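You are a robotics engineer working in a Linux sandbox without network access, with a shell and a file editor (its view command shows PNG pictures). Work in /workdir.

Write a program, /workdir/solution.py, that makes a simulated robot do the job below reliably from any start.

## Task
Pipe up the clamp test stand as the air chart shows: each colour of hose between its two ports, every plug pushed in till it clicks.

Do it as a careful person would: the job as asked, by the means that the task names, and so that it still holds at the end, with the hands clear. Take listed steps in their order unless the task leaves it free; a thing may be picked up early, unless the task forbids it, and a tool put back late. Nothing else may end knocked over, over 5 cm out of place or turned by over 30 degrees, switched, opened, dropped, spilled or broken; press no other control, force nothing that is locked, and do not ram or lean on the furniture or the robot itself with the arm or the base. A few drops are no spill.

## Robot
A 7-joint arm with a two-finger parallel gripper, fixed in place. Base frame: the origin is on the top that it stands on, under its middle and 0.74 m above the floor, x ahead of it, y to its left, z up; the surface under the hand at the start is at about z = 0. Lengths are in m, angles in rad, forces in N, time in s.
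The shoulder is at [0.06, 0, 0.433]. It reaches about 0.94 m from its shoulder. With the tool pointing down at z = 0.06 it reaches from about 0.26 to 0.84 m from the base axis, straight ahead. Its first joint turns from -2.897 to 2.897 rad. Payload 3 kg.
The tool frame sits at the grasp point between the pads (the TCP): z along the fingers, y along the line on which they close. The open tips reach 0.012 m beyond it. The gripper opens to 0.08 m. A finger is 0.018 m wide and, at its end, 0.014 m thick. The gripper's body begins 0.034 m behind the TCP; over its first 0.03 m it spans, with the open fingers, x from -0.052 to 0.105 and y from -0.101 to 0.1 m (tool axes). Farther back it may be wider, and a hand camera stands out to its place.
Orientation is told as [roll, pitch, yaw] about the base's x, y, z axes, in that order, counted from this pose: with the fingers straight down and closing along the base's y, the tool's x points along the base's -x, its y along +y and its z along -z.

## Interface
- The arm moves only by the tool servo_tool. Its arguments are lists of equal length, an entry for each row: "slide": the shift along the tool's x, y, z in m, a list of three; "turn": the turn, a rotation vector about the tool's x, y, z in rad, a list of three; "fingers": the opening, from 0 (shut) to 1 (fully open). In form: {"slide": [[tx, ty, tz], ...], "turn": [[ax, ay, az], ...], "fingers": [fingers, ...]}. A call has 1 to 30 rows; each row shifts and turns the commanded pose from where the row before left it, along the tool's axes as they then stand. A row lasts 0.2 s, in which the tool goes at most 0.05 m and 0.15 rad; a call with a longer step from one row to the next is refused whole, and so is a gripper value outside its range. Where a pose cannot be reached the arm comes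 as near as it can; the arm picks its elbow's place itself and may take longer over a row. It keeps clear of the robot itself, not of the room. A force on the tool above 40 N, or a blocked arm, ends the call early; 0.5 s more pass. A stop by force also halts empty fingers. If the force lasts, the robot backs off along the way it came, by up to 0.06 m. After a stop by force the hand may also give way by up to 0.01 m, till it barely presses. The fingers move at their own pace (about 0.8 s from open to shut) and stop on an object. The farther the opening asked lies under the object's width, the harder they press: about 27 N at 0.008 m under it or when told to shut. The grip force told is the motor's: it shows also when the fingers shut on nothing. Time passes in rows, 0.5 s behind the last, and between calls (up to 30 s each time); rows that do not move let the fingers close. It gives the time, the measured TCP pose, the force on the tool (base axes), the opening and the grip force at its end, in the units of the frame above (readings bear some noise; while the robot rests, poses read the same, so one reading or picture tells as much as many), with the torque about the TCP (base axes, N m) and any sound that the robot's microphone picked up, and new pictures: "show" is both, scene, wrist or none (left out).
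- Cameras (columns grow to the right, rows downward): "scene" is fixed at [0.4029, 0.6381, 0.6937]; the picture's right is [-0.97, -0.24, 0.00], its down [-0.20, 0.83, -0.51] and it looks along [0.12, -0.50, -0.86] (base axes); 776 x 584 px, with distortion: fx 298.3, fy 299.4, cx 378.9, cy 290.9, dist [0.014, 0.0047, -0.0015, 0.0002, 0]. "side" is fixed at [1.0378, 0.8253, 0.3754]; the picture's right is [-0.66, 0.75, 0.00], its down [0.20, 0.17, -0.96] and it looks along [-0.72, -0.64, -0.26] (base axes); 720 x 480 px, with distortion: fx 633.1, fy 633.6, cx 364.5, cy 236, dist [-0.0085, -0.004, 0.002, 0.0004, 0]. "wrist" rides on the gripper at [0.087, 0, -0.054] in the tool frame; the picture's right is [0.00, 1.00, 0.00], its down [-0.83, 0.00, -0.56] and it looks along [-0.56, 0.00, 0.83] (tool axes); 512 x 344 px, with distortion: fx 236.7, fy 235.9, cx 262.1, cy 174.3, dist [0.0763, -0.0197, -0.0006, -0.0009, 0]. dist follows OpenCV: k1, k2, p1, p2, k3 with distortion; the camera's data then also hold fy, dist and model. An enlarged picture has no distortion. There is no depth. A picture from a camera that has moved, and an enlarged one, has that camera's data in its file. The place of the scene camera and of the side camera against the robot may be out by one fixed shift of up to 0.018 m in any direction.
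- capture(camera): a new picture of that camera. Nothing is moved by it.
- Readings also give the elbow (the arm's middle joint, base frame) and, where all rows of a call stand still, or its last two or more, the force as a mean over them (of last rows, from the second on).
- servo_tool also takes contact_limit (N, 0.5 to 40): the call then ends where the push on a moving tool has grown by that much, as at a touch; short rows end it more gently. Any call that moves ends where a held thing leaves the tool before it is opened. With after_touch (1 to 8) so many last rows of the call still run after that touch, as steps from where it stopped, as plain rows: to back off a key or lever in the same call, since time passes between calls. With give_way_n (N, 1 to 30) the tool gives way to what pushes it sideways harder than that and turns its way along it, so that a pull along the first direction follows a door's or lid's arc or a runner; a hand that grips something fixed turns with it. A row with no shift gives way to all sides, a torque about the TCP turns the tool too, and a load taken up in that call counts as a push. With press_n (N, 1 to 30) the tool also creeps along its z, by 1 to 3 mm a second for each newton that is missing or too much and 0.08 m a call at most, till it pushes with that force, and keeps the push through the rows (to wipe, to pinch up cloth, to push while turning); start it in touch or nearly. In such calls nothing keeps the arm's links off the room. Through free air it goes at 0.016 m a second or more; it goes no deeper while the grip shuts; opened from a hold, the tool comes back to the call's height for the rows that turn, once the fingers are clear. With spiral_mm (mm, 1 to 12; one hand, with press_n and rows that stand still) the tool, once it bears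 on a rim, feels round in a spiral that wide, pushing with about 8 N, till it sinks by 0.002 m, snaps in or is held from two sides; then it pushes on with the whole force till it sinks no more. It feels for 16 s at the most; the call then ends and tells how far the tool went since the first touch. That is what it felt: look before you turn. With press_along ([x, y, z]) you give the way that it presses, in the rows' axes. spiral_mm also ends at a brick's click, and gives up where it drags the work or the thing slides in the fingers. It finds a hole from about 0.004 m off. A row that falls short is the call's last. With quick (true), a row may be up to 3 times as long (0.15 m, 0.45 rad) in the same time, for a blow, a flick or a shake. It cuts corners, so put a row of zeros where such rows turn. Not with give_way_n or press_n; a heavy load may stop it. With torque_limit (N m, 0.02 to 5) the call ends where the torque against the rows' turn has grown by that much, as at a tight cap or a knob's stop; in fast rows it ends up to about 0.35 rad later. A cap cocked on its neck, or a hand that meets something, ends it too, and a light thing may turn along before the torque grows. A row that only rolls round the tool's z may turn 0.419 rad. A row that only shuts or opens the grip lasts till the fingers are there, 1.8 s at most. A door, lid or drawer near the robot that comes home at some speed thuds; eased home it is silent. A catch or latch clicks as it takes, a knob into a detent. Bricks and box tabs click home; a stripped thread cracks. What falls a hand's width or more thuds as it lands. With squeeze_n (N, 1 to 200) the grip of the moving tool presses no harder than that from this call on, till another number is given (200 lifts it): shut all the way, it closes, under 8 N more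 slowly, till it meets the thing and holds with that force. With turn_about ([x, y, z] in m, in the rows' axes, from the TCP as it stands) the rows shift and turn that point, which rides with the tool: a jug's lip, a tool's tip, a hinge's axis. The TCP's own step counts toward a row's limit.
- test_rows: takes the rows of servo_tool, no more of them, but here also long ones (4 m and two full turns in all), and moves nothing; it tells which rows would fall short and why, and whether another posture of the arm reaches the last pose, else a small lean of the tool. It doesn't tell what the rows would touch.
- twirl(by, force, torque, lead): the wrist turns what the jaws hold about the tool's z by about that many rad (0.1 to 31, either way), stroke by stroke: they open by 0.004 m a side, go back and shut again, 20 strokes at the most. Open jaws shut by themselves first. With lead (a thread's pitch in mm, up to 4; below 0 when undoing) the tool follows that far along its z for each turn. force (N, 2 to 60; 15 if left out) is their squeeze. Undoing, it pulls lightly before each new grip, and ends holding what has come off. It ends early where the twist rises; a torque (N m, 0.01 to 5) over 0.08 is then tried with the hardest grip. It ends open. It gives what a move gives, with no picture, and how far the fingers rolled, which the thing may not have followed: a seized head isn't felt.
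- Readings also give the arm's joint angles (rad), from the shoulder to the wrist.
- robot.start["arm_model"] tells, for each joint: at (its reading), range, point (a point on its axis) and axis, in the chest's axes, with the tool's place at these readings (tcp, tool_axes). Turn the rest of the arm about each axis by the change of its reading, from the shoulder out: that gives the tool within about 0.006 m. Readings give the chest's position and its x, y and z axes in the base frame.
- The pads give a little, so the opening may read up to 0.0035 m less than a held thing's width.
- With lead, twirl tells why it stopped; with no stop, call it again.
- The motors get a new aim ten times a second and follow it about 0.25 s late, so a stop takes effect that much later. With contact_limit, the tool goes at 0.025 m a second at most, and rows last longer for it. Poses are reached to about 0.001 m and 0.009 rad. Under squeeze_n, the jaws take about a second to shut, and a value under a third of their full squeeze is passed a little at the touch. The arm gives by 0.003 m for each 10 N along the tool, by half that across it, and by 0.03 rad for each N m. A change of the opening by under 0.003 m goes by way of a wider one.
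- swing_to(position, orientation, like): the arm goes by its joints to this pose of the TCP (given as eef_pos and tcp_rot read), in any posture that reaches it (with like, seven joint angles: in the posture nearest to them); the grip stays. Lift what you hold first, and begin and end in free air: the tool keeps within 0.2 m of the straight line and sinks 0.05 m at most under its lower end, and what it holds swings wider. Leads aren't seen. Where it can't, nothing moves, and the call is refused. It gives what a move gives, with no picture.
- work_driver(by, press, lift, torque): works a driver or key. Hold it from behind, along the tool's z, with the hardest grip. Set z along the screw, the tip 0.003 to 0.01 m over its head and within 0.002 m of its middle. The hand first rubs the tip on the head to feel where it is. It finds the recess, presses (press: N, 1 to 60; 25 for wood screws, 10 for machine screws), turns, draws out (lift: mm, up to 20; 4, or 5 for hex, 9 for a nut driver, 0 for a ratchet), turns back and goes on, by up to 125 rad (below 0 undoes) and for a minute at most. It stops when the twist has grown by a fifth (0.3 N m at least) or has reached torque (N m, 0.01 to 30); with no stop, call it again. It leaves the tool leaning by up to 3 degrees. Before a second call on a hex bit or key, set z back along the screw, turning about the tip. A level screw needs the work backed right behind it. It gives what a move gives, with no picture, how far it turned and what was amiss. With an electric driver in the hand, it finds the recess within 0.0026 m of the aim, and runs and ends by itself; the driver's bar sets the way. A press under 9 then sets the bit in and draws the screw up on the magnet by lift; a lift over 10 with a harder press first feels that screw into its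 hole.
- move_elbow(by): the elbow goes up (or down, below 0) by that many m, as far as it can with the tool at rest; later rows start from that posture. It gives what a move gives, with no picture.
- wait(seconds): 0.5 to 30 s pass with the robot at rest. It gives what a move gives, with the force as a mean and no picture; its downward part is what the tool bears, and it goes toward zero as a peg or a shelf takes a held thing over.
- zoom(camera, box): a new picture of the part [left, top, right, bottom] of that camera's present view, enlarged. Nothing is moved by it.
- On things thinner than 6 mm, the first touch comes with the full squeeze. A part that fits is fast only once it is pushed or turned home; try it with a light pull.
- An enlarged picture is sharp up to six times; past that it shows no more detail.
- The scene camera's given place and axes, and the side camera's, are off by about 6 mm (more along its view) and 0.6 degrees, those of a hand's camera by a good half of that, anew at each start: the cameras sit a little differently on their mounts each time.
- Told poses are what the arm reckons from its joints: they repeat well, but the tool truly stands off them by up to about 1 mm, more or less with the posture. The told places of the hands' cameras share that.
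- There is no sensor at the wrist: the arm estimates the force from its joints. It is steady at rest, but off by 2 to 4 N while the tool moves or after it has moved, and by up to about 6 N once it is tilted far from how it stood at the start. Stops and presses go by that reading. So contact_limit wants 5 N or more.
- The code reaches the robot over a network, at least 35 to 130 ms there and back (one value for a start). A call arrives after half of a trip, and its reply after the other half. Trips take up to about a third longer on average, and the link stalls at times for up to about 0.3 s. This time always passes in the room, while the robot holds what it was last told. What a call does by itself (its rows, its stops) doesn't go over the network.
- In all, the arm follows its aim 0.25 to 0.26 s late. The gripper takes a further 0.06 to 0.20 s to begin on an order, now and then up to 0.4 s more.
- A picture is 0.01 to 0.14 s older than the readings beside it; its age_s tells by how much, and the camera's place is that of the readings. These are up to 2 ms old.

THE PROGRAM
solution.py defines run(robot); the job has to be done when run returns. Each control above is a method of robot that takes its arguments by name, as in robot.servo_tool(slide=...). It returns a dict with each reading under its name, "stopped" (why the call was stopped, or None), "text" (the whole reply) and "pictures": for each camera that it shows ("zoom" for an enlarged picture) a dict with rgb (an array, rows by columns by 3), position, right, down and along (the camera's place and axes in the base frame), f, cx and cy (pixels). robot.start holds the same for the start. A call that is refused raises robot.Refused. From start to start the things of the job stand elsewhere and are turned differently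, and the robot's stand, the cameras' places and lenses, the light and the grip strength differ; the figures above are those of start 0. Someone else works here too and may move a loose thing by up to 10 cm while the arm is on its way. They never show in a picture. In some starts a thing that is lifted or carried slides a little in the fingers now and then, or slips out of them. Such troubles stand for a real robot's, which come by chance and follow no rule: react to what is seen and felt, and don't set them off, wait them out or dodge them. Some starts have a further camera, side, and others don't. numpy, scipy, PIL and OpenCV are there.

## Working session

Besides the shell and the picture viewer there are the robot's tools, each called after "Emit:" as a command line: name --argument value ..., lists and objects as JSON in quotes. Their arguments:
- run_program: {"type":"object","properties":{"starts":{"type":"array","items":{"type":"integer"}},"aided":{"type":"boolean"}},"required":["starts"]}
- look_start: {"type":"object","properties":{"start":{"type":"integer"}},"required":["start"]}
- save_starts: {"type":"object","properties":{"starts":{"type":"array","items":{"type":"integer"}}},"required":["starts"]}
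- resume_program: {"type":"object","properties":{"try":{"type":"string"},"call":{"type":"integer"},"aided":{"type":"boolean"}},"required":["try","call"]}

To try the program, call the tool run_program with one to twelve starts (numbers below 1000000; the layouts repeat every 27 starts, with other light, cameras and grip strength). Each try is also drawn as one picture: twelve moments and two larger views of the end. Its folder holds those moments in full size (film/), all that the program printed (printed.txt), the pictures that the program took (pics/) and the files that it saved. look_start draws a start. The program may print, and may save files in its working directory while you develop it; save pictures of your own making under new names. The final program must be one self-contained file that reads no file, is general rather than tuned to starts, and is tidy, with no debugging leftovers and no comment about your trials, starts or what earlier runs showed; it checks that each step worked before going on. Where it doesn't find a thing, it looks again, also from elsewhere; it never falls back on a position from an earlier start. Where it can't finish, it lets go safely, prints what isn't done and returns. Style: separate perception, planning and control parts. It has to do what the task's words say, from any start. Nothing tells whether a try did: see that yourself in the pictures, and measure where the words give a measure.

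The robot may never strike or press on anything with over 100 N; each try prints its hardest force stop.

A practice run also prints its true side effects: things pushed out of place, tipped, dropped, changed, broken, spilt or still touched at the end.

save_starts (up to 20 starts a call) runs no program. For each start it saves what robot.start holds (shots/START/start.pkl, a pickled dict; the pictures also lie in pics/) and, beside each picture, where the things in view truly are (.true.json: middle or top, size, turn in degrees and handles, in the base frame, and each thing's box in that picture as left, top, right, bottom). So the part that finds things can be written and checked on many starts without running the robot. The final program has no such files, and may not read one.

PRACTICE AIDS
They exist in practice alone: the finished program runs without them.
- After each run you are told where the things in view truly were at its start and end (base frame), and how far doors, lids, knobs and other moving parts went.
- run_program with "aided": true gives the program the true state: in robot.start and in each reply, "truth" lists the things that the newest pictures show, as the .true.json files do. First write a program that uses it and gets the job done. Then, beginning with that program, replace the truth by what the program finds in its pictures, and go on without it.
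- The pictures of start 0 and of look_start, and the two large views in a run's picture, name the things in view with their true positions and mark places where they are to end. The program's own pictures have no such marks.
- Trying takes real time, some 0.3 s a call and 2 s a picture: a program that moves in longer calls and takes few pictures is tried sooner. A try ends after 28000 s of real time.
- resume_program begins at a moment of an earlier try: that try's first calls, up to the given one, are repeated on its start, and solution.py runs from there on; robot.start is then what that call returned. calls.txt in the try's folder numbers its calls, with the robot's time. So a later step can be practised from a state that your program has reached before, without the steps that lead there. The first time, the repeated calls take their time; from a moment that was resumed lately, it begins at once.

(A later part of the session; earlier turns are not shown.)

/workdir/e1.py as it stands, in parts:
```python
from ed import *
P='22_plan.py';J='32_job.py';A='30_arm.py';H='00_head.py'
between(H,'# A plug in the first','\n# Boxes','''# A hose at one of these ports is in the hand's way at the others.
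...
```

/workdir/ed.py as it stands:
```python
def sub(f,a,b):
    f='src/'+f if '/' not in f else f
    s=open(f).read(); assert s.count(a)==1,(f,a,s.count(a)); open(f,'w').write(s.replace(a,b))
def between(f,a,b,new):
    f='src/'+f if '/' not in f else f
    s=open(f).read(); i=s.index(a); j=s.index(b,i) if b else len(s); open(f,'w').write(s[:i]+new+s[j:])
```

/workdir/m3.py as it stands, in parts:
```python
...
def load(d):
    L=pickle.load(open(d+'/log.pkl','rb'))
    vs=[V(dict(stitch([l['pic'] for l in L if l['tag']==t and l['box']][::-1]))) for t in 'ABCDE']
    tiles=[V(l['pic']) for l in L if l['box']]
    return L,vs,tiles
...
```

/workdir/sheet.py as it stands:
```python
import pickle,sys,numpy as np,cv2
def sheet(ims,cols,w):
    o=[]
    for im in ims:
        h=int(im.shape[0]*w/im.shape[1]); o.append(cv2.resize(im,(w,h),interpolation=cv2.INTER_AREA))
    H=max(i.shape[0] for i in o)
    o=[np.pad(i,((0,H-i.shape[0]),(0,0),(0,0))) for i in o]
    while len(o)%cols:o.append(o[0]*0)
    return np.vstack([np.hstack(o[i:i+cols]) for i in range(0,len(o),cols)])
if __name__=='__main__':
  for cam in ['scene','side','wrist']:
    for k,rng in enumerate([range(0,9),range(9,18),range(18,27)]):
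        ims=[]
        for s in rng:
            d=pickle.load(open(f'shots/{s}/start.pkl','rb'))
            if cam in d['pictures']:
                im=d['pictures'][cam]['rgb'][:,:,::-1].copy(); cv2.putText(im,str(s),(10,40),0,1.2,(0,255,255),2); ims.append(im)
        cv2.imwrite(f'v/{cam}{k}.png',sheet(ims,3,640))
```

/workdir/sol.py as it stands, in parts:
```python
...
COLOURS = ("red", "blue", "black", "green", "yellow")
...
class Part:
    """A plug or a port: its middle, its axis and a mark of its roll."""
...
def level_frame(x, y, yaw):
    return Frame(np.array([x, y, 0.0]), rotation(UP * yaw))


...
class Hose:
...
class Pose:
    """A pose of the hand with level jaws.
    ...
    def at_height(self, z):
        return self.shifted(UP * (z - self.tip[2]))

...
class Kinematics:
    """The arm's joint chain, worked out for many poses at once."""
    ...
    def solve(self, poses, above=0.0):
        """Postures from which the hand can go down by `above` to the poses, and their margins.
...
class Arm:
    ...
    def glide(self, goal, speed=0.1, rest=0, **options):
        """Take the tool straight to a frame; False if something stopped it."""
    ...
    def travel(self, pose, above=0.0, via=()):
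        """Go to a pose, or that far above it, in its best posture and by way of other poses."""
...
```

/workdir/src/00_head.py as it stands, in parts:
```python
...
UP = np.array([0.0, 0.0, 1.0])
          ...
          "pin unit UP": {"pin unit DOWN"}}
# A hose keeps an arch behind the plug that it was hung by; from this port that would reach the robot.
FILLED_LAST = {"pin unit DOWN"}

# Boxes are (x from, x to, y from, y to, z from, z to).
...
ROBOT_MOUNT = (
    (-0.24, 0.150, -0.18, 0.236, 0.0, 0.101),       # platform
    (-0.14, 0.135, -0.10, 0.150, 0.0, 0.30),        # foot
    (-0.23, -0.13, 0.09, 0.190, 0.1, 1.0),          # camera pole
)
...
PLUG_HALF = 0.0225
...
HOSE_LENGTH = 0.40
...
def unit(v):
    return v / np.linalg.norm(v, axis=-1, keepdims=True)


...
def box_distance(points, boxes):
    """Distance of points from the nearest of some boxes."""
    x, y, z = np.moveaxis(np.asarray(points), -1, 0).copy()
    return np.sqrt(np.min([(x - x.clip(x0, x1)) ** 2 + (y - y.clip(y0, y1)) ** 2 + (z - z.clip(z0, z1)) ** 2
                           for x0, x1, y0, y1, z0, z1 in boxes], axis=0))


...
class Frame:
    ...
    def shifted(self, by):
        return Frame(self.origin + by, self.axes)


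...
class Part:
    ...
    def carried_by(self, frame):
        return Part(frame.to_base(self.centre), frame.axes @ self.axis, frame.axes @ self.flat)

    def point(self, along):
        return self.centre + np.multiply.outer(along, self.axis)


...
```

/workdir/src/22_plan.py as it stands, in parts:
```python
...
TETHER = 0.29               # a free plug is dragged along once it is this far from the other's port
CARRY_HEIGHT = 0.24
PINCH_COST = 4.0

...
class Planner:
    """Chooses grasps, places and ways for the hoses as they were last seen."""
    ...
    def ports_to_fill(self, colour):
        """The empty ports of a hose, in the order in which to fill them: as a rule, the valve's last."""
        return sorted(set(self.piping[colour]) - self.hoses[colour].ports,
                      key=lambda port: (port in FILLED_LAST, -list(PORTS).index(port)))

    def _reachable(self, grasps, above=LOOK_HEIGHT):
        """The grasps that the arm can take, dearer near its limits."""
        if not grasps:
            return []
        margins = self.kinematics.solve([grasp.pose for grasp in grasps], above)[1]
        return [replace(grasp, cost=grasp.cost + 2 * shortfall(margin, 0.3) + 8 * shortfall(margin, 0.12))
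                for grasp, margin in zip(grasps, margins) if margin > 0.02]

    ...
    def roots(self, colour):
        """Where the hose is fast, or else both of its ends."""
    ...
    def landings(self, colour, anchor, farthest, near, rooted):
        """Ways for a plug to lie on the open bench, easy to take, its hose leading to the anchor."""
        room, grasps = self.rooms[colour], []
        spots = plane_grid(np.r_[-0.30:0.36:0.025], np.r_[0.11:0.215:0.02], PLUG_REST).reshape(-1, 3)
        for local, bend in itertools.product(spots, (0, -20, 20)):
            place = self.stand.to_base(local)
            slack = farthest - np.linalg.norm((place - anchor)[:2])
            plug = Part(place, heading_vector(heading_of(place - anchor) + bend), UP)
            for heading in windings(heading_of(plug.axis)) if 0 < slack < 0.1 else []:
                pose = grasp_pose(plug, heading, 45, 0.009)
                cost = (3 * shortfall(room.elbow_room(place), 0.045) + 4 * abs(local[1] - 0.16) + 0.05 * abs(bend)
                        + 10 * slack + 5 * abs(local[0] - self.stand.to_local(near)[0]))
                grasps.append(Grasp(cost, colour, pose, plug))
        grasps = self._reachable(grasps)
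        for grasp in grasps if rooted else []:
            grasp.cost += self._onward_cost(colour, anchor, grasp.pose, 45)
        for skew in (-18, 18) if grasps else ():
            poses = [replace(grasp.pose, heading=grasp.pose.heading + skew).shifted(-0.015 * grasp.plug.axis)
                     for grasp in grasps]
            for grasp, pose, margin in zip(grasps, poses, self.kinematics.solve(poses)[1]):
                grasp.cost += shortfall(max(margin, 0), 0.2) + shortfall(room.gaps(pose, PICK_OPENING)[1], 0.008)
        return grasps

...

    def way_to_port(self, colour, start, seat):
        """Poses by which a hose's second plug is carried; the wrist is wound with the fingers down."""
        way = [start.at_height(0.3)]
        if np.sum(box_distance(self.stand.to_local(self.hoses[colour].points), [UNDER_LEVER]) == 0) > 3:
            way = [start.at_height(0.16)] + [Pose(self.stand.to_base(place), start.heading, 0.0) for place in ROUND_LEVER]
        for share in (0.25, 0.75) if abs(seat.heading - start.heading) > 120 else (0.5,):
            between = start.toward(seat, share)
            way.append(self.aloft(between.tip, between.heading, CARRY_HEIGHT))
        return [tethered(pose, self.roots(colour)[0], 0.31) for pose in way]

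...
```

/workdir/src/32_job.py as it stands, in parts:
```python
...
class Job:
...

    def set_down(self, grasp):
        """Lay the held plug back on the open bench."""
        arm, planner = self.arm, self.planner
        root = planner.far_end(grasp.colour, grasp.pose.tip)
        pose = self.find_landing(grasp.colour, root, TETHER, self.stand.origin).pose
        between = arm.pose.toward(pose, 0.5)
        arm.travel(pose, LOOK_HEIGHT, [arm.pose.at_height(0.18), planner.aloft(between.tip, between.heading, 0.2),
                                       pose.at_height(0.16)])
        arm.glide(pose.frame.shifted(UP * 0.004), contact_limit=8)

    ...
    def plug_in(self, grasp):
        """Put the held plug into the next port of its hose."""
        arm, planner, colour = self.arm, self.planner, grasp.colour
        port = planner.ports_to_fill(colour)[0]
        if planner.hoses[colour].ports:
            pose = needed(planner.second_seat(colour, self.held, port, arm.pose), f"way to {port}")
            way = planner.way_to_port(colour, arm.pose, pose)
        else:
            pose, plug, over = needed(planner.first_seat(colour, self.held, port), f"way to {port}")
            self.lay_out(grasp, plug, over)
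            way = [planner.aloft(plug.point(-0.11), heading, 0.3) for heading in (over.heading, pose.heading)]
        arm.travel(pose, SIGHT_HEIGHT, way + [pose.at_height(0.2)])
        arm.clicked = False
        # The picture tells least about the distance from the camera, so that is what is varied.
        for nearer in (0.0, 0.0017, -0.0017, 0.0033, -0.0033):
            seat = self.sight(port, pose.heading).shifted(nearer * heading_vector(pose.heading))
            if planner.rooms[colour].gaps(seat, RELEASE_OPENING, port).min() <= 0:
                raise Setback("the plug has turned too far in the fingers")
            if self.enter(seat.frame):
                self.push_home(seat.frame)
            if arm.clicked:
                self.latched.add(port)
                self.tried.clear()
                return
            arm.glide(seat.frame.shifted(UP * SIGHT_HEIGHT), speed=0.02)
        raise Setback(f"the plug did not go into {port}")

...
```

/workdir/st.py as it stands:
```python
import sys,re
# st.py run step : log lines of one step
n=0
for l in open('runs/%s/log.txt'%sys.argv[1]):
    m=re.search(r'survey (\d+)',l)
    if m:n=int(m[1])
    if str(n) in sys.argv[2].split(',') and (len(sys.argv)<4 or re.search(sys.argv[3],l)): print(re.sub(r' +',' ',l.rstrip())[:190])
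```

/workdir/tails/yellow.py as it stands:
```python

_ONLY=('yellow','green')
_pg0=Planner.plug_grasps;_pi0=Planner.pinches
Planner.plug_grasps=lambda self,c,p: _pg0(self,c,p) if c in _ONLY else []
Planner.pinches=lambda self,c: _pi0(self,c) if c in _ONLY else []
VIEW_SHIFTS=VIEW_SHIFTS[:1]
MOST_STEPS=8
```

```bash
cd /workdir && for a in "54 3" "9 2" "82 3" "57 2"; do set -- $a; python st.py 019_start$1 $2 'fit'; done; ls runs/019_start54/film runs/019_start9/film
```

```text
 206.3 c174 fit 7 plug_edges q0.74 Part([0.3653 0.3249 0.0073] [-0.049 0.999 -0.005]) moved [-1.5953 -0.786 0.2815] tool [-29.4 -1.6 39.5] ang 44.7 -5.8
 213.7 c179 fit 8 plug_edges q0.73 Part([0.3657 0.3252 0.0771] [-0.045 0.999 -0.004]) moved [ 0.3191 0.283 -0.1564] tool [-0.6 0.3 12.3] ang 45.0 0.3
 213.7 c179 fit 9 plug_edges q0.79 Part([0.3657 0.3252 0.0767] [-0.044 0.999 0.003]) moved [ 0.3151 0.2326 -0.6054] tool [-1. 0.3 12.6] ang 45.5 0.3
 227.5 c187 fit 10 plug_edges q0.55 Part([0.1877 0.0671 0.104 ] [ 0. -0.004 -1. ]) moved [-0.0817 0.3369 -0.0183] tool [-0.9 -0. 12.5] ang 45.4 0.2
 227.5 c187 fit 11 plug_edges q0.78 Part([0.1883 0.0674 0.1039] [ 0.013 0.001 -1. ]) moved [ 0.4786 0.6515 -0.1361] tool [-0.4 0. 12.2] ang 46.1 0.4
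 227.5 c187 fit 12 port_edges q0.65 Part([0.1885 0.0666 0.0703] [-0. -0. 1.]) moved [ 0.6958 -0.1469 -0.2254] tool [23.4 0.8 35.9] ang -134.5 0.0
 147.1 c138 fit 7 plug_edges q0.53 Part([0.6694 0.2755 0.0075] [0.649 0.76 0.01 ]) moved [-0.5097 0.5351 0.5086] tool [-25.7 1. 41.8] ang 49.6 10.4
 154.2 c143 fit 8 plug_edges q0.39 Part([0.6681 0.2771 0.0777] [0.479 0.878 0.01 ]) moved [0.1471 0.836 0.1565] tool [-0. -0.3 12.2] ang 45.0 0.1
 154.2 c143 fit 9 plug_edges q0.77 Part([0.6692 0.2785 0.0772] [0.46 0.887 0.023]) moved [ 1.2494 2.238 -0.3528] tool [ 0.9 0. 13.8] ang 45.7 -1.1
 167.8 c150 fit 10 plug_edges q0.74 Part([0.238 0.0661 0.1031] [ 0.003 -0. -1. ]) moved [ 0.3388 0.0305 -0.8708] tool [ 1.6 0.3 14.3] ang 45.8 0.2
 167.8 c150 fit 11 plug_edges q0.75 Part([0.2381 0.0662 0.1031] [ 0.007 0.005 -1. ]) moved [ 0.4015 0.137 -0.9062] tool [ 1.7 0.3 14.2] ang 46.2 0.2
 167.8 c150 fit 12 port_edges q0.77 Part([0.238 0.0654 0.0706] [-0. -0. 1.]) moved [ 0.3007 -0.7226 0.1142] tool [24.4 0.7 37.5] ang -134.3 0.0
 209.8 c180 fit 10 plug_edges q0.75 Part([0.2535 0.3519 0.007 ] [-0.689 0.724 0.023]) moved [ 0.9038 -0.5921 -0.0451] tool [-29.8 0.2 39.6] ang 46.3 1.4
 216.4 c185 fit 11 plug_edges q0.72 Part([0.253 0.3515 0.0768] [-0.69 0.723 0.025]) moved [-0.5703 -0.4503 -0.18 ] tool [-2.9 -0.7 14.3] ang 45.1 -0.1
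 216.4 c185 fit 12 plug_edges q0.79 Part([0.2529 0.3515 0.0764] [-0.69 0.723 0.035]) moved [-0.572 -0.4566 -0.5666] tool [-3.2 -0.7 14.6] ang 45.7 -0.1
 229.0 c193 fit 13 plug_edges q0.66 Part([0.1883 0.1149 0.1032] [ 0.01 -0.016 -1. ]) moved [ 0.8094 -0.6134 -0.8078] tool [-2.4 0.2 14.9] ang 45.6 1.1
 229.0 c193 fit 14 plug_edges q0.76 Part([0.1889 0.1153 0.103 ] [ 0.021 -0.009 -1. ]) moved [ 1.4002 -0.2046 -0.9593] tool [-1.8 0.3 14.5] ang 46.3 1.1
 229.0 c193 fit 15 port_edges q0.72 Part([0.1878 0.1154 0.071 ] [-0. -0. 1.]) moved [ 0.3593 -0.1111 0.4624] tool [20.6 -0.4 37.5] ang -134.3 -0.0
 140.6 c139 fit 7 plug_edges q0.58 Part([0.2572 0.3236 0.0086] [-0.815 0.578 0.039]) moved [ 0.9148 -0.0213 1.63 ] tool [-28.4 0.5 38.6] ang 47.3 2.3
 147.1 c144 fit 8 plug_edges q0.58 Part([0.2569 0.3238 0.0785] [-0.819 0.572 0.042]) moved [-0.3236 0.164 -0.1776] tool [-0.6 -0.1 12.4] ang 45.2 -0.4
 147.1 c144 fit 9 plug_edges q0.77 Part([0.2571 0.3236 0.0772] [-0.818 0.574 0.035]) moved [-0.1299 0.0097 -1.471 ] tool [-1.7 -0.1 13.1] ang 44.8 -0.3
 159.0 c152 fit 10 plug_edges q0.74 Part([0.1875 0.065 0.1031] [ 0.011 -0.011 -1. ]) moved [ 0.4704 -0.7165 -0.8687] tool [-1.1 0.8 13.7] ang 44.9 0.8
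 159.0 c152 fit 11 plug_edges q0.76 Part([0.1874 0.0649 0.1031] [ 0.016 -0.007 -1. ]) moved [ 0.3582 -0.7916 -0.8585] tool [-1.2 0.8 13.8] ang 45.3 0.8
 159.0 c152 fit 12 port_edges q0.56 Part([0.1881 0.0648 0.0704] [-0. 0. 1.]) moved [ 1.1499 -0.8851 -0.1482] tool [22.3 1.3 36.6] ang -135.2 -0.0
runs/019_start54/film:
00_0s.png
01_24s.png
02_49s.png
03_82s.png
04_108s.png
05_137s.png
06_177s.png
07_223s.png
08_278s.png
09_344s.png
10_434s.png
11_523s.png

runs/019_start9/film:
00_0s.png
01_25s.png
02_43s.png
03_66s.png
04_98s.png
05_117s.png
06_151s.png
07_179s.png
08_225s.png
09_279s.png
10_332s.png
11_407s.png
```

```bash
cd /workdir && python - <<'E'
import cv2
from sheet import sheet
ims=[cv2.imread('runs/019_start%s.jpg'%f) for f in ('54/f011','9/f011','82/f014','57/f011')]
for f in ('54/film/07_223s','9/film/07_179s'):
    im=cv2.imread('runs/019_start%s.png'%f);print(im.shape);ims.append(im)
cv2.imwrite('v/a.jpg',sheet(ims,2,800),[1,88])
E
```

```text
(400, 640, 3)
(400, 640, 3)
```

View /workdir/v/a.jpg

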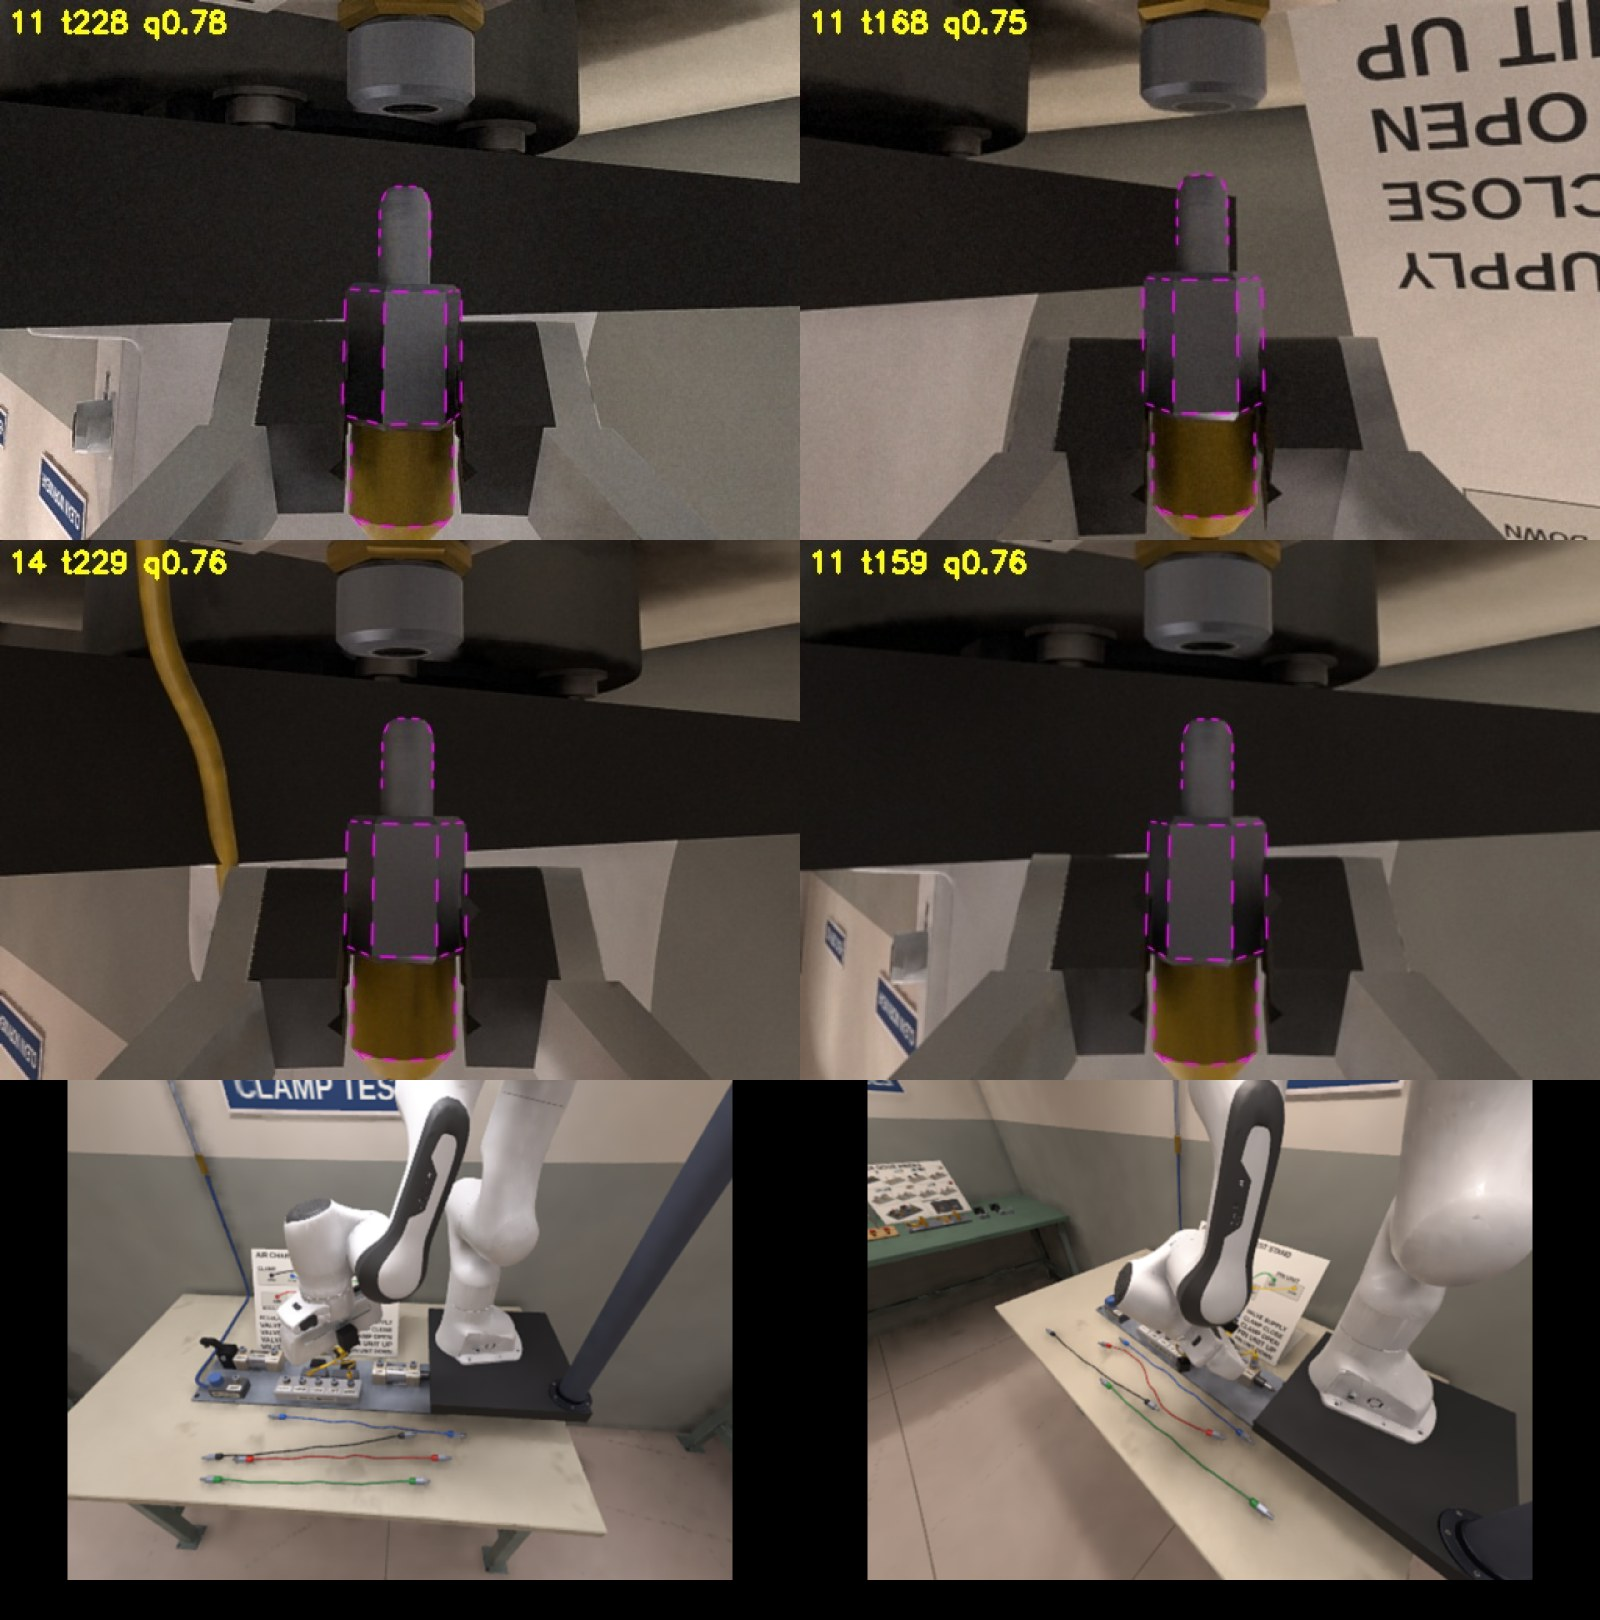

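```bash
cd /workdir && python - <<'E'
from ed import *
sub('00_head.py','''# A hose keeps an arch behind the plug that it was hung by; from this port that would reach the robot.
FILLED_LAST = {"pin unit DOWN"}
''','')
f='22_plan.py'
between(f,'''        """The empty ports of a hose, in the order''','''    def _reachable''','''        """The empty ports of a hose, in the order in which to fill them: the valve's last."""
        return [port for port in reversed(self.piping[colour]) if port not in self.hoses[colour].ports]

''')
sub(f,'''    def way_to_port(self''','''    def straightening(self, colour, held, start):
        """A slack and a just taut pose that draw a rooted hose away from the robot; None if it is far from that.

        A hose keeps the arch behind its first plug, which could else come to rest on the platform.
        """
        root = self.roots(colour)[0]
        if box_distance(root, ROBOT_MOUNT) > 0.07:
            return None
        way = unit(np.array([0.62, 0.72, 0.3]))
        pose = Pose(np.zeros(3), 100.0 if start.heading < 240 else 380.0, 45.0)
        plug = held.carried_by(pose.frame)
        in_bends = sum(TAUT_BEND * (2 - np.linalg.norm(way + axis)) for axis in (UP, plug.axis))
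        taut = pose.shifted(root + (HOSE_LENGTH - in_bends) * way - plug.point(-PLUG_HALF))
        return taut.shifted(-0.09 * way), taut

    def way_to_port(self''')
sub(f,'''CARRY_HEIGHT = 0.24
''','''TAUT_BEND = 0.022           # radius of the bends at the ends of a hose that is just taut
CARRY_HEIGHT = 0.24
''')
f='32_job.py'
sub(f,'''    def set_down(self''','''    def straighten(self, slack, taut):
        self.arm.travel(slack, via=[self.arm.pose.at_height(0.2)])
        self.arm.glide(taut.frame, rest=4, contact_limit=7)
        self.arm.glide(slack.frame, speed=0.05)

    def set_down(self''')
sub(f,'''            way = planner.way_to_port(''','''            poses = planner.straightening(colour, self.held, arm.pose)
            if poses:
                self.straighten(*poses)
            way = planner.way_to_port(''')
E
./build.sh tails/debug.py tails/yellow.py; python st.py 019_start82 5,6,7 'next_grasp|landing|survey . green|second'; python st.py 019_start54 1,6,7 'next_grasp|landing|survey . green|second'
```

```text
 338.2 c287 survey 5 green 264 {'pin unit UP'} [0.219 0.354 0.007] h78 t0
 338.2 c287 < next_grasp . -> Grasp(4.8 green Pose([0.2053 0.2826 0.0133] h258 l0.0) PINCH tail 0.10)
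 355.9 c293 < find_landing green [0.2765 0.1153 0.1025] 0.310 [0.4296 0.1759 0. ] -> Grasp(5.9 green Pose([0.5221 0.2838 0.016 ] h374 l45.0) plug tail 0.00)
 399.4 c324 survey 6 green 252 {'pin unit UP'} [0.52 0.276 0.007] h9 t0
 399.4 c324 < next_grasp . -> Grasp(7.2 green Pose([0.3558 0.2389 0.0353] h226 l0.0) PINCH tail 0.19)
 414.6 c329 < find_landing green [0.2765 0.1153 0.1025] 0.310 [0.4296 0.1759 0. ] -> Grasp(5.8 green Pose([0.5221 0.2838 0.016 ] h374 l45.0) plug tail 0.00)
 452.4 c360 survey 7 green 252 {'pin unit UP'} [0.421 0.252 0.011] h-75 t0
 452.4 c360 < next_grasp . -> Grasp(1.9 green Pose([0.4191 0.2594 0.023 ] h285 l45.0) plug tail 0.00)
 469.3 c370 < second_seat green Part([-0.0025 0. 0.0147] [ 0.721 -0.002 0.693]) valve LIFT Pose([0.4198 0.2613 0.0924] h287 l53.5) -> Pose([0.3975 0.1833 0.0764] h396 l-46.1)
 50.7 c70 survey 1 green 226 [0.61 0.368 0.007] h6 t0 [0.165 0.344 0.007] h-177 t0
 50.7 c70 < next_grasp . -> Grasp(14.0 yellow Pose([0.756 0.2441 0.0133] h183 l0.0) PINCH tail 0.03)
 68.5 c75 < find_landing yellow [0.3348 0.2349 0.006 ] 0.390 [0.756 0.2441 0.0133] -> Grasp(0.7 yellow Pose([0.6971 0.3355 0.016 ] h16 l45.0) plug tail 0.00)
 400.0 c332 survey 6 green 246 {'pin unit UP'} {'yellow'} [0.225 0.31 0.007] h75 t0
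 400.0 c332 < next_grasp . -> Grasp(5.0 green Pose([0.2182 0.2765 0.0171] h259 l25.0) PINCH tail 0.06)
 416.1 c338 < find_landing green [0.2768 0.0667 0.1025] 0.310 [0.4298 0.1277 0. ] -> Grasp(3.7 green Pose([0.4041 0.3297 0.016 ] h85 l45.0) plug tail 0.00)
 456.2 c369 survey 7 green 250 {'pin unit UP'} [0.413 0.335 0.007] h63 t0
 456.2 c369 < next_grasp . -> Grasp(2.7 green Pose([0.4092 0.3281 0.016 ] h63 l45.0) plug tail 0.00)
 477.6 c380 < second_seat green Part([-0.0007 -0.0004 0.0121] [0.705 0.002 0.709]) valve LIFT Pose([0.4087 0.3276 0.0858] h65 l47.0) -> Pose([0.3898 0.1365 0.0761] h80 l-44.8)
```

```bash
cd /workdir && python - <<'E'
import json,glob
for s in range(27):
    fs=glob.glob('shots/%d/pics/*scene.true.json'%s) or glob.glob('shots/%d/*scene*.true.json'%s)
    d=json.load(open(fs[0]))
    d=d if isinstance(d,list) else d.get('things',d)
    print(s,[(t['name'],t.get('centre')) for t in d if 'yellow air plug' in t['name'] or 'chart' in t['name']])
E
```

```text
0 [('yellow air plug', [0.761, 0.243, 0.007]), ('yellow air plug', [0.32, 0.234, 0.007])]
1 [('yellow air plug', [0.724, 0.263, 0.007]), ('yellow air plug', [0.283, 0.282, 0.007]), ('air chart', [0.438, -0.073, 0.133])]
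2 [('yellow air plug', [0.765, 0.261, 0.007]), ('yellow air plug', [0.324, 0.244, 0.007])]
3 [('yellow air plug', [0.797, 0.271, 0.007]), ('yellow air plug', [0.36, 0.244, 0.007]), ('air chart', [0.513, -0.124, 0.133])]
4 [('yellow air plug', [0.833, 0.34, 0.007]), ('yellow air plug', [0.406, 0.24, 0.007])]
5 [('yellow air plug', [0.816, 0.261, 0.007]), ('yellow air plug', [0.376, 0.292, 0.007]), ('air chart', [0.457, -0.069, 0.133])]
6 [('yellow air plug', [0.806, 0.218, 0.007]), ('yellow air plug', [0.365, 0.231, 0.007])]
7 [('yellow air plug', [0.695, 0.351, 0.007]), ('yellow air plug', [0.269, 0.246, 0.007])]
8 [('yellow air plug', [0.82, 0.251, 0.007]), ('yellow air plug', [0.38, 0.287, 0.007]), ('air chart', [0.482, -0.107, 0.133])]
9 [('yellow air plug', [0.713, 0.279, 0.007]), ('yellow air plug', [0.275, 0.231, 0.007]), ('air chart', [0.42, -0.119, 0.133])]
10 [('yellow air plug', [0.761, 0.275, 0.007]), ('yellow air plug', [0.325, 0.237, 0.007]), ('air chart', [0.476, -0.121, 0.133])]
11 [('yellow air plug', [0.835, 0.282, 0.007]), ('yellow air plug', [0.4, 0.231, 0.007])]
12 [('yellow air plug', [0.809, 0.268, 0.007]), ('yellow air plug', [0.368, 0.292, 0.007])]
13 [('yellow air plug', [0.722, 0.318, 0.007]), ('yellow air plug', [0.282, 0.285, 0.007])]
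14 [('yellow air plug', [0.767, 0.252, 0.007]), ('yellow air plug', [0.328, 0.291, 0.007])]
15 [('yellow air plug', [0.716, 0.255, 0.007]), ('yellow air plug', [0.277, 0.24, 0.007])]
16 [('yellow air plug', [0.812, 0.274, 0.007]), ('yellow air plug', [0.373, 0.243, 0.007])]
17 [('yellow air plug', [0.863, 0.178, 0.007]), ('yellow air plug', [0.427, 0.239, 0.007]), ('air chart', [0.411, -0.105, 0.133])]
18 [('yellow air plug', [0.809, 0.221, 0.007]), ('yellow air plug', [0.368, 0.228, 0.007]), ('air chart', [0.541, -0.161, 0.133])]
19 [('yellow air plug', [0.805, 0.191, 0.007]), ('yellow air plug', [0.364, 0.182, 0.007])]
20 [('yellow air plug', [0.717, 0.316, 0.007]), ('yellow air plug', [0.276, 0.292, 0.007]), ('air chart', [0.469, -0.105, 0.133])]
21 [('yellow air plug', [0.831, 0.202, 0.007]), ('yellow air plug', [0.4, 0.282, 0.007])]
22 [('yellow air plug', [0.7, 0.274, 0.007]), ('yellow air plug', [0.259, 0.294, 0.007])]
23 [('yellow air plug', [0.622, 0.269, 0.007]), ('yellow air plug', [0.182, 0.277, 0.007])]
24 [('yellow air plug', [0.752, 0.263, 0.007]), ('yellow air plug', [0.315, 0.242, 0.007]), ('air chart', [0.394, -0.141, 0.133])]
25 [('yellow air plug', [0.756, 0.392, 0.007]), ('yellow air plug', [0.329, 0.287, 0.007]), ('air chart', [0.464, -0.077, 0.133])]
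26 [('yellow air plug', [0.844, 0.291, 0.007]), ('yellow air plug', [0.403, 0.296, 0.007]), ('air chart', [0.392, -0.084, 0.133])]
```

```bash
cd /workdir && python - <<'E'
from ed import *
sub('22_plan.py','np.r_[0.11:0.215:0.02]','np.r_[0.13:0.215:0.02]')
E
./build.sh tails/debug.py; cat > k11.py <<'E'
from ld import *
K=Kinematics(pickle.load(open('shots/0/start.pkl','rb')))
held=Part(np.array([-.0007,0,.012]),unit(np.array([1.,0,1])),unit(np.array([1.,0,-1])))
PIP=dict(red=['valve SUPPLY','regulator AIR'],blue=['valve GRIP','clamp CLOSE'],black=['valve FREE','clamp OPEN'],green=['valve LIFT','pin unit UP'],yellow=['valve DROP','pin unit DOWN'])
for o in ((.43,.078),(.43,.128),(.43,.178),(.48,.128)):
    S=level_frame(*o,0);K.stand=S;print(o)
    H={c:Hose(np.array([[2.,2,0]]),[],set(),set()) for c in COLOURS};H['yellow'].ports={'pin unit DOWN'}
    P=Planner(K,S,PIP,H)
    for h in (100,370):
        r=P.straightening('yellow',held,Pose(np.zeros(3),h,45))
        if r: print(r,K.solve(list(r))[1])
E
python k11.py
```

```text
(0.43, 0.078)
(Pose(tip=array([0.37, 0.25, 0.2 ]), heading=100.0, lean=45.0), Pose(tip=array([0.43, 0.31, 0.23]), heading=100.0, lean=45.0)) [0.34 0.55]
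(Pose(tip=array([0.39, 0.24, 0.2 ]), heading=380.0, lean=45.0), Pose(tip=array([0.44, 0.3 , 0.23]), heading=380.0, lean=45.0)) [0.21 0.42]
(0.43, 0.128)
(Pose(tip=array([0.37, 0.3 , 0.2 ]), heading=100.0, lean=45.0), Pose(tip=array([0.43, 0.36, 0.23]), heading=100.0, lean=45.0)) [0.42 0.63]
(Pose(tip=array([0.39, 0.29, 0.2 ]), heading=380.0, lean=45.0), Pose(tip=array([0.44, 0.35, 0.23]), heading=380.0, lean=45.0)) [0.38 0.59]
(0.43, 0.178)
(Pose(tip=array([0.37, 0.35, 0.2 ]), heading=100.0, lean=45.0), Pose(tip=array([0.43, 0.41, 0.23]), heading=100.0, lean=45.0)) [0.51 0.73]
(Pose(tip=array([0.39, 0.34, 0.2 ]), heading=380.0, lean=45.0), Pose(tip=array([0.44, 0.4 , 0.23]), heading=380.0, lean=45.0)) [0.51 0.75]
(0.48, 0.128)
```

Emit:
run_program --starts '[54,82,57,33,10,12]'

```text
start 54: the program ran to its end; ended at 1102 s after 848 calls; force stops 1, the hardest at 44 N; side effects: none; picture: runs/020_start54/film.png
truly, at the start (base frame, m): green air hose middle [0.388, 0.358, 0.004]; green air plug middle [0.609, 0.367, 0.007], turned -87.0 degrees; green air plug middle [0.168, 0.343, 0.007], turned -87.0 degrees; black air hose middle [0.412, 0.282, 0.004]; black air plug middle [0.629, 0.319, 0.007], turned -80.0 degrees; black air plug middle [0.196, 0.238, 0.007], turned -79.0 degrees; red air hose middle [0.339, 0.302, 0.004]; red air plug middle [0.559, 0.32, 0.007], turned -85.0 degrees; red air plug middle [0.119, 0.289, 0.007], turned -86.0 degrees; yellow air hose middle [0.54, 0.242, 0.004]; yellow air plug middle [0.761, 0.243, 0.007], turned -89.0 degrees; yellow air plug middle [0.32, 0.234, 0.007], turned -88.0 degrees; blue air hose middle [0.301, 0.217, 0.004]; blue air plug middle [0.522, 0.211, 0.007], turned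 -92.0 degrees; blue air plug middle [0.081, 0.23, 0.007], turned -93.0 degrees; air chart middle [0.446, -0.106, 0.133], turned -180.0 degrees
truly, at the end (base frame, m): green air hose middle [0.281, 0.088, 0.09]; green air plug middle [0.277, 0.066, 0.08], turned -53.0 degrees; green air plug middle [0.388, 0.127, 0.068], turned -28.0 degrees; black air hose middle [0.585, 0.103, 0.094]; black air plug middle [0.662, 0.041, 0.08], turned 58.0 degrees; black air plug middle [0.43, 0.127, 0.068], turned 166.0 degrees; red air hose middle [0.543, 0.073, 0.127]; red air plug middle [0.642, 0.133, 0.068], turned -20.0 degrees; red air plug middle [0.514, 0.127, 0.068], turned -158.0 degrees; yellow air hose middle [0.24, 0.1, 0.086]; yellow air plug middle [0.188, 0.066, 0.08], turned -89.0 degrees; yellow air plug middle [0.346, 0.127, 0.068], turned -111.0 degrees; blue air hose middle [0.576, 0.067, 0.089]; blue air plug middle [0.573, 0.041, 0.08], turned 49.0 degrees; blue air plug middle [0.472, 0.127, 0.068], turned 82.0 degrees
All ten plugs have clicked in.

start 82: the program ran to its end; ended at 1075 s after 853 calls; force stops 0; side effects: none; picture: runs/020_start82/film.png
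truly, at the start (base frame, m): green air hose middle [0.321, 0.373, 0.004]; green air plug middle [0.541, 0.381, 0.007], turned -88.0 degrees; green air plug middle [0.1, 0.361, 0.007], turned -87.0 degrees; black air hose middle [0.515, 0.373, 0.003]; black air plug middle [0.731, 0.327, 0.007], turned -102.0 degrees; black air plug middle [0.298, 0.413, 0.007], turned -101.0 degrees; red air hose middle [0.349, 0.308, 0.004]; red air plug middle [0.57, 0.316, 0.007], turned -88.0 degrees; red air plug middle [0.129, 0.306, 0.007], turned -89.0 degrees; yellow air hose middle [0.504, 0.276, 0.004]; yellow air plug middle [0.724, 0.263, 0.007], turned -93.0 degrees; yellow air plug middle [0.283, 0.282, 0.007], turned -92.0 degrees; blue air hose middle [0.318, 0.258, 0.004]; blue air plug middle [0.538, 0.253, 0.007], turned -92.0 degrees; blue air plug middle [0.097, 0.269, 0.007], turned -92.0 degrees; air chart middle [0.438, -0.073, 0.133], turned 178.0 degrees
truly, at the end (base frame, m): green air hose middle [0.281, 0.148, 0.092]; green air plug middle [0.388, 0.177, 0.068], turned 33.0 degrees; green air plug middle [0.277, 0.116, 0.08], turned 151.0 degrees; black air hose middle [0.581, 0.137, 0.093]; black air plug middle [0.43, 0.177, 0.068], turned -104.0 degrees; black air plug middle [0.662, 0.091, 0.08], turned -114.0 degrees; red air hose middle [0.543, 0.124, 0.132]; red air plug middle [0.642, 0.183, 0.068], turned 10.0 degrees; red air plug middle [0.514, 0.177, 0.068], turned -166.0 degrees; yellow air hose middle [0.237, 0.159, 0.073]; yellow air plug middle [0.346, 0.177, 0.068], turned -100.0 degrees; yellow air plug middle [0.188, 0.116, 0.08], turned -91.0 degrees; blue air hose middle [0.469, 0.089, 0.127]; blue air plug middle [0.573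, 0.091, 0.08], turned -35.0 degrees; blue air plug middle [0.472, 0.177, 0.068], turned 140.0 degrees
All ten plugs have clicked in.

start 57: the program ran to its end; ended at 916 s after 770 calls; force stops 0; side effects: none; picture: runs/020_start57/film.png
truly, at the start (base frame, m): green air hose middle [0.437, 0.319, 0.003]; green air plug middle [0.655, 0.313, 0.007], turned -81.0 degrees; green air plug middle [0.218, 0.339, 0.007], turned -90.0 degrees; black air hose middle [0.642, 0.26, 0.005]; black air plug middle [0.852, 0.209, 0.007], turned -90.0 degrees; black air plug middle [0.432, 0.301, 0.007], turned -84.0 degrees; red air hose middle [0.393, 0.319, 0.005]; red air plug middle [0.608, 0.35, 0.007], turned -94.0 degrees; red air plug middle [0.18, 0.264, 0.007], turned -80.0 degrees; yellow air hose middle [0.579, 0.241, 0.004]; yellow air plug middle [0.797, 0.271, 0.007], turned -79.0 degrees; yellow air plug middle [0.36, 0.244, 0.007], turned -100.0 degrees; blue air hose middle [0.307, 0.219, 0.004]; blue air plug middle [0.527, 0.204, 0.007], turned -94.0 degrees; blue air plug middle [0.087, 0.239, 0.007], turned -95.0 degrees; air chart middle [0.513, -0.124, 0.133], turned 176.0 degrees
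truly, at the end (base frame, m): green air hose middle [0.299, 0.092, 0.074]; green air plug middle [0.277, 0.066, 0.08], turned -64.0 degrees; green air plug middle [0.388, 0.128, 0.068], turned 26.0 degrees; black air hose middle [0.586, 0.104, 0.094]; black air plug middle [0.43, 0.127, 0.068], turned -10.0 degrees; black air plug middle [0.662, 0.041, 0.08], turned -91.0 degrees; red air hose middle [0.544, 0.072, 0.13]; red air plug middle [0.642, 0.133, 0.068], turned -20.0 degrees; red air plug middle [0.514, 0.127, 0.068], turned -160.0 degrees; yellow air hose middle [0.243, 0.114, 0.08]; yellow air plug middle [0.188, 0.066, 0.08], turned -94.0 degrees; yellow air plug middle [0.346, 0.127, 0.068], turned -139.0 degrees; blue air hose middle [0.481, 0.028, 0.13]; blue air plug middle [0.472, 0.127, 0.069], turned 81.0 degrees; blue air plug middle [0.573, 0.041, 0.08], turned 88.0 degrees
All ten plugs have clicked in.

start 33: the program ran to its end; ended at 793 s after 690 calls; force stops 0; side effects: none; picture: runs/020_start33/film.png
truly, at the start (base frame, m): green air hose middle [0.427, 0.362, 0.004]; green air plug middle [0.647, 0.344, 0.007], turned -94.0 degrees; green air plug middle [0.207, 0.375, 0.007], turned -94.0 degrees; black air hose middle [0.509, 0.253, 0.004]; black air plug middle [0.729, 0.27, 0.007], turned -86.0 degrees; black air plug middle [0.289, 0.232, 0.007], turned -85.0 degrees; red air hose middle [0.351, 0.301, 0.004]; red air plug middle [0.57, 0.291, 0.007], turned -86.0 degrees; red air plug middle [0.134, 0.339, 0.007], turned -100.0 degrees; yellow air hose middle [0.586, 0.228, 0.004]; yellow air plug middle [0.806, 0.218, 0.007], turned -92.0 degrees; yellow air plug middle [0.365, 0.231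, 0.007], turned -91.0 degrees; blue air hose middle [0.407, 0.217, 0.004]; blue air plug middle [0.628, 0.208, 0.007], turned -93.0 degrees; blue air plug middle [0.187, 0.232, 0.007], turned -94.0 degrees; air chart middle [0.561, -0.131, 0.133], turned -173.0 degrees
truly, at the end (base frame, m): green air hose middle [0.332, 0.082, 0.088]; green air plug middle [0.327, 0.066, 0.08], turned -48.0 degrees; green air plug middle [0.438, 0.127, 0.068], turned -32.0 degrees; black air hose middle [0.634, 0.086, 0.096]; black air plug middle [0.712, 0.041, 0.08], turned 36.0 degrees; black air plug middle [0.48, 0.127, 0.068], turned 165.0 degrees; red air hose middle [0.675, 0.13, 0.084]; red air plug middle [0.692, 0.133, 0.068], turned 84.0 degrees; red air plug middle [0.564, 0.127, 0.068], turned 21.0 degrees; yellow air hose middle [0.267, 0.098, 0.082]; yellow air plug middle [0.238, 0.066, 0.08], turned -90.0 degrees; yellow air plug middle [0.396, 0.127, 0.068], turned -84.0 degrees; blue air hose middle [0.523, 0.034, 0.125]; blue air plug middle [0.522, 0.127, 0.068], turned 79.0 degrees; blue air plug middle [0.623, 0.041, 0.08], turned 85.0 degrees
All ten plugs have clicked in.

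start 10: the program ran to its end; ended at 860 s after 741 calls; force stops 0; side effects: none; picture: runs/020_start10/film.png
truly, at the start (base frame, m): green air hose middle [0.362, 0.397, 0.004]; green air plug middle [0.582, 0.404, 0.007], turned -88.0 degrees; green air plug middle [0.142, 0.385, 0.007], turned -87.0 degrees; black air hose middle [0.523, 0.376, 0.004]; black air plug middle [0.742, 0.396, 0.007], turned -84.0 degrees; black air plug middle [0.304, 0.349, 0.007], turned -84.0 degrees; red air hose middle [0.305, 0.28, 0.004]; red air plug middle [0.52, 0.325, 0.007], turned -83.0 degrees; red air plug middle [0.089, 0.235, 0.007], turned -79.0 degrees; yellow air hose middle [0.541, 0.272, 0.004]; yellow air plug middle [0.761, 0.275, 0.007], turned -90.0 degrees; yellow air plug middle [0.325, 0.237, 0.007], turned -74.0 degrees; blue air hose middle [0.402, 0.291, 0.004]; blue air plug middle [0.621, 0.304, 0.007], turned -83.0 degrees; blue air plug middle [0.182, 0.29, 0.007], turned -87.0 degrees; air chart middle [0.476, -0.121, 0.133], turned 180.0 degrees
truly, at the end (base frame, m): green air hose middle [0.334, 0.119, 0.091]; green air plug middle [0.327, 0.116, 0.08], turned -65.0 degrees; green air plug middle [0.438, 0.177, 0.068], turned -27.0 degrees; black air hose middle [0.635, 0.141, 0.094]; black air plug middle [0.48, 0.177, 0.068], turned -92.0 degrees; black air plug middle [0.712, 0.091, 0.08], turned -88.0 degrees; red air hose middle [0.676, 0.179, 0.085]; red air plug middle [0.692, 0.183, 0.068], turned 85.0 degrees; red air plug middle [0.564, 0.177, 0.068], turned 25.0 degrees; yellow air hose middle [0.263, 0.182, 0.107]; yellow air plug middle [0.238, 0.116, 0.08], turned -150.0 degrees; yellow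 air plug middle [0.396, 0.177, 0.068], turned 112.0 degrees; blue air hose middle [0.525, 0.083, 0.129]; blue air plug middle [0.522, 0.177, 0.068], turned 56.0 degrees; blue air plug middle [0.623, 0.091, 0.08], turned 87.0 degrees
All ten plugs have clicked in.

start 12: the program ran to its end; ended at 841 s after 703 calls; force stops 1, the hardest at 40 N; side effects: none; picture: runs/020_start12/film.png
truly, at the start (base frame, m): green air hose middle [0.308, 0.409, 0.004]; green air plug middle [0.527, 0.43, 0.007], turned -84.0 degrees; green air plug middle [0.089, 0.382, 0.007], turned -83.0 degrees; black air hose middle [0.418, 0.342, 0.004]; black air plug middle [0.634, 0.386, 0.007], turned -78.0 degrees; black air plug middle [0.204, 0.29, 0.007], turned -75.0 degrees; red air hose middle [0.334, 0.306, 0.004]; red air plug middle [0.554, 0.318, 0.007], turned -87.0 degrees; red air plug middle [0.113, 0.3, 0.007], turned -88.0 degrees; yellow air hose middle [0.589, 0.283, 0.004]; yellow air plug middle [0.809, 0.268, 0.007], turned -94.0 degrees; yellow air plug middle [0.368, 0.292, 0.007], turned -93.0 degrees; blue air hose middle [0.33, 0.252, 0.004]; blue air plug middle [0.551, 0.255, 0.007], turned -90.0 degrees; blue air plug middle [0.109, 0.255, 0.007], turned -90.0 degrees
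truly, at the end (base frame, m): green air hose middle [0.311, 0.132, 0.095]; green air plug middle [0.388, 0.177, 0.068], turned 92.0 degrees; green air plug middle [0.277, 0.116, 0.08], turned -170.0 degrees; black air hose middle [0.586, 0.151, 0.092]; black air plug middle [0.662, 0.091, 0.08], turned 33.0 degrees; black air plug middle [0.43, 0.177, 0.068], turned -160.0 degrees; red air hose middle [0.568, 0.113, 0.133]; red air plug middle [0.642, 0.183, 0.068], turned -16.0 degrees; red air plug middle [0.514, 0.177, 0.068], turned -140.0 degrees; yellow air hose middle [0.265, 0.145, 0.087]; yellow air plug middle [0.188, 0.116, 0.08], turned -88.0 degrees; yellow air plug middle [0.346, 0.177, 0.068], turned 21.0 degrees; blue air hose middle [0.33, 0.247, 0.004]; blue air plug middle [0.55, 0.253, 0.007], turned -83.0 degrees; blue air plug middle [0.11, 0.255, 0.007], turned -90.0 degrees
Stopped: no hose that is still to do can be taken.
Not done: no plug in valve GRIP, clamp CLOSE.
```

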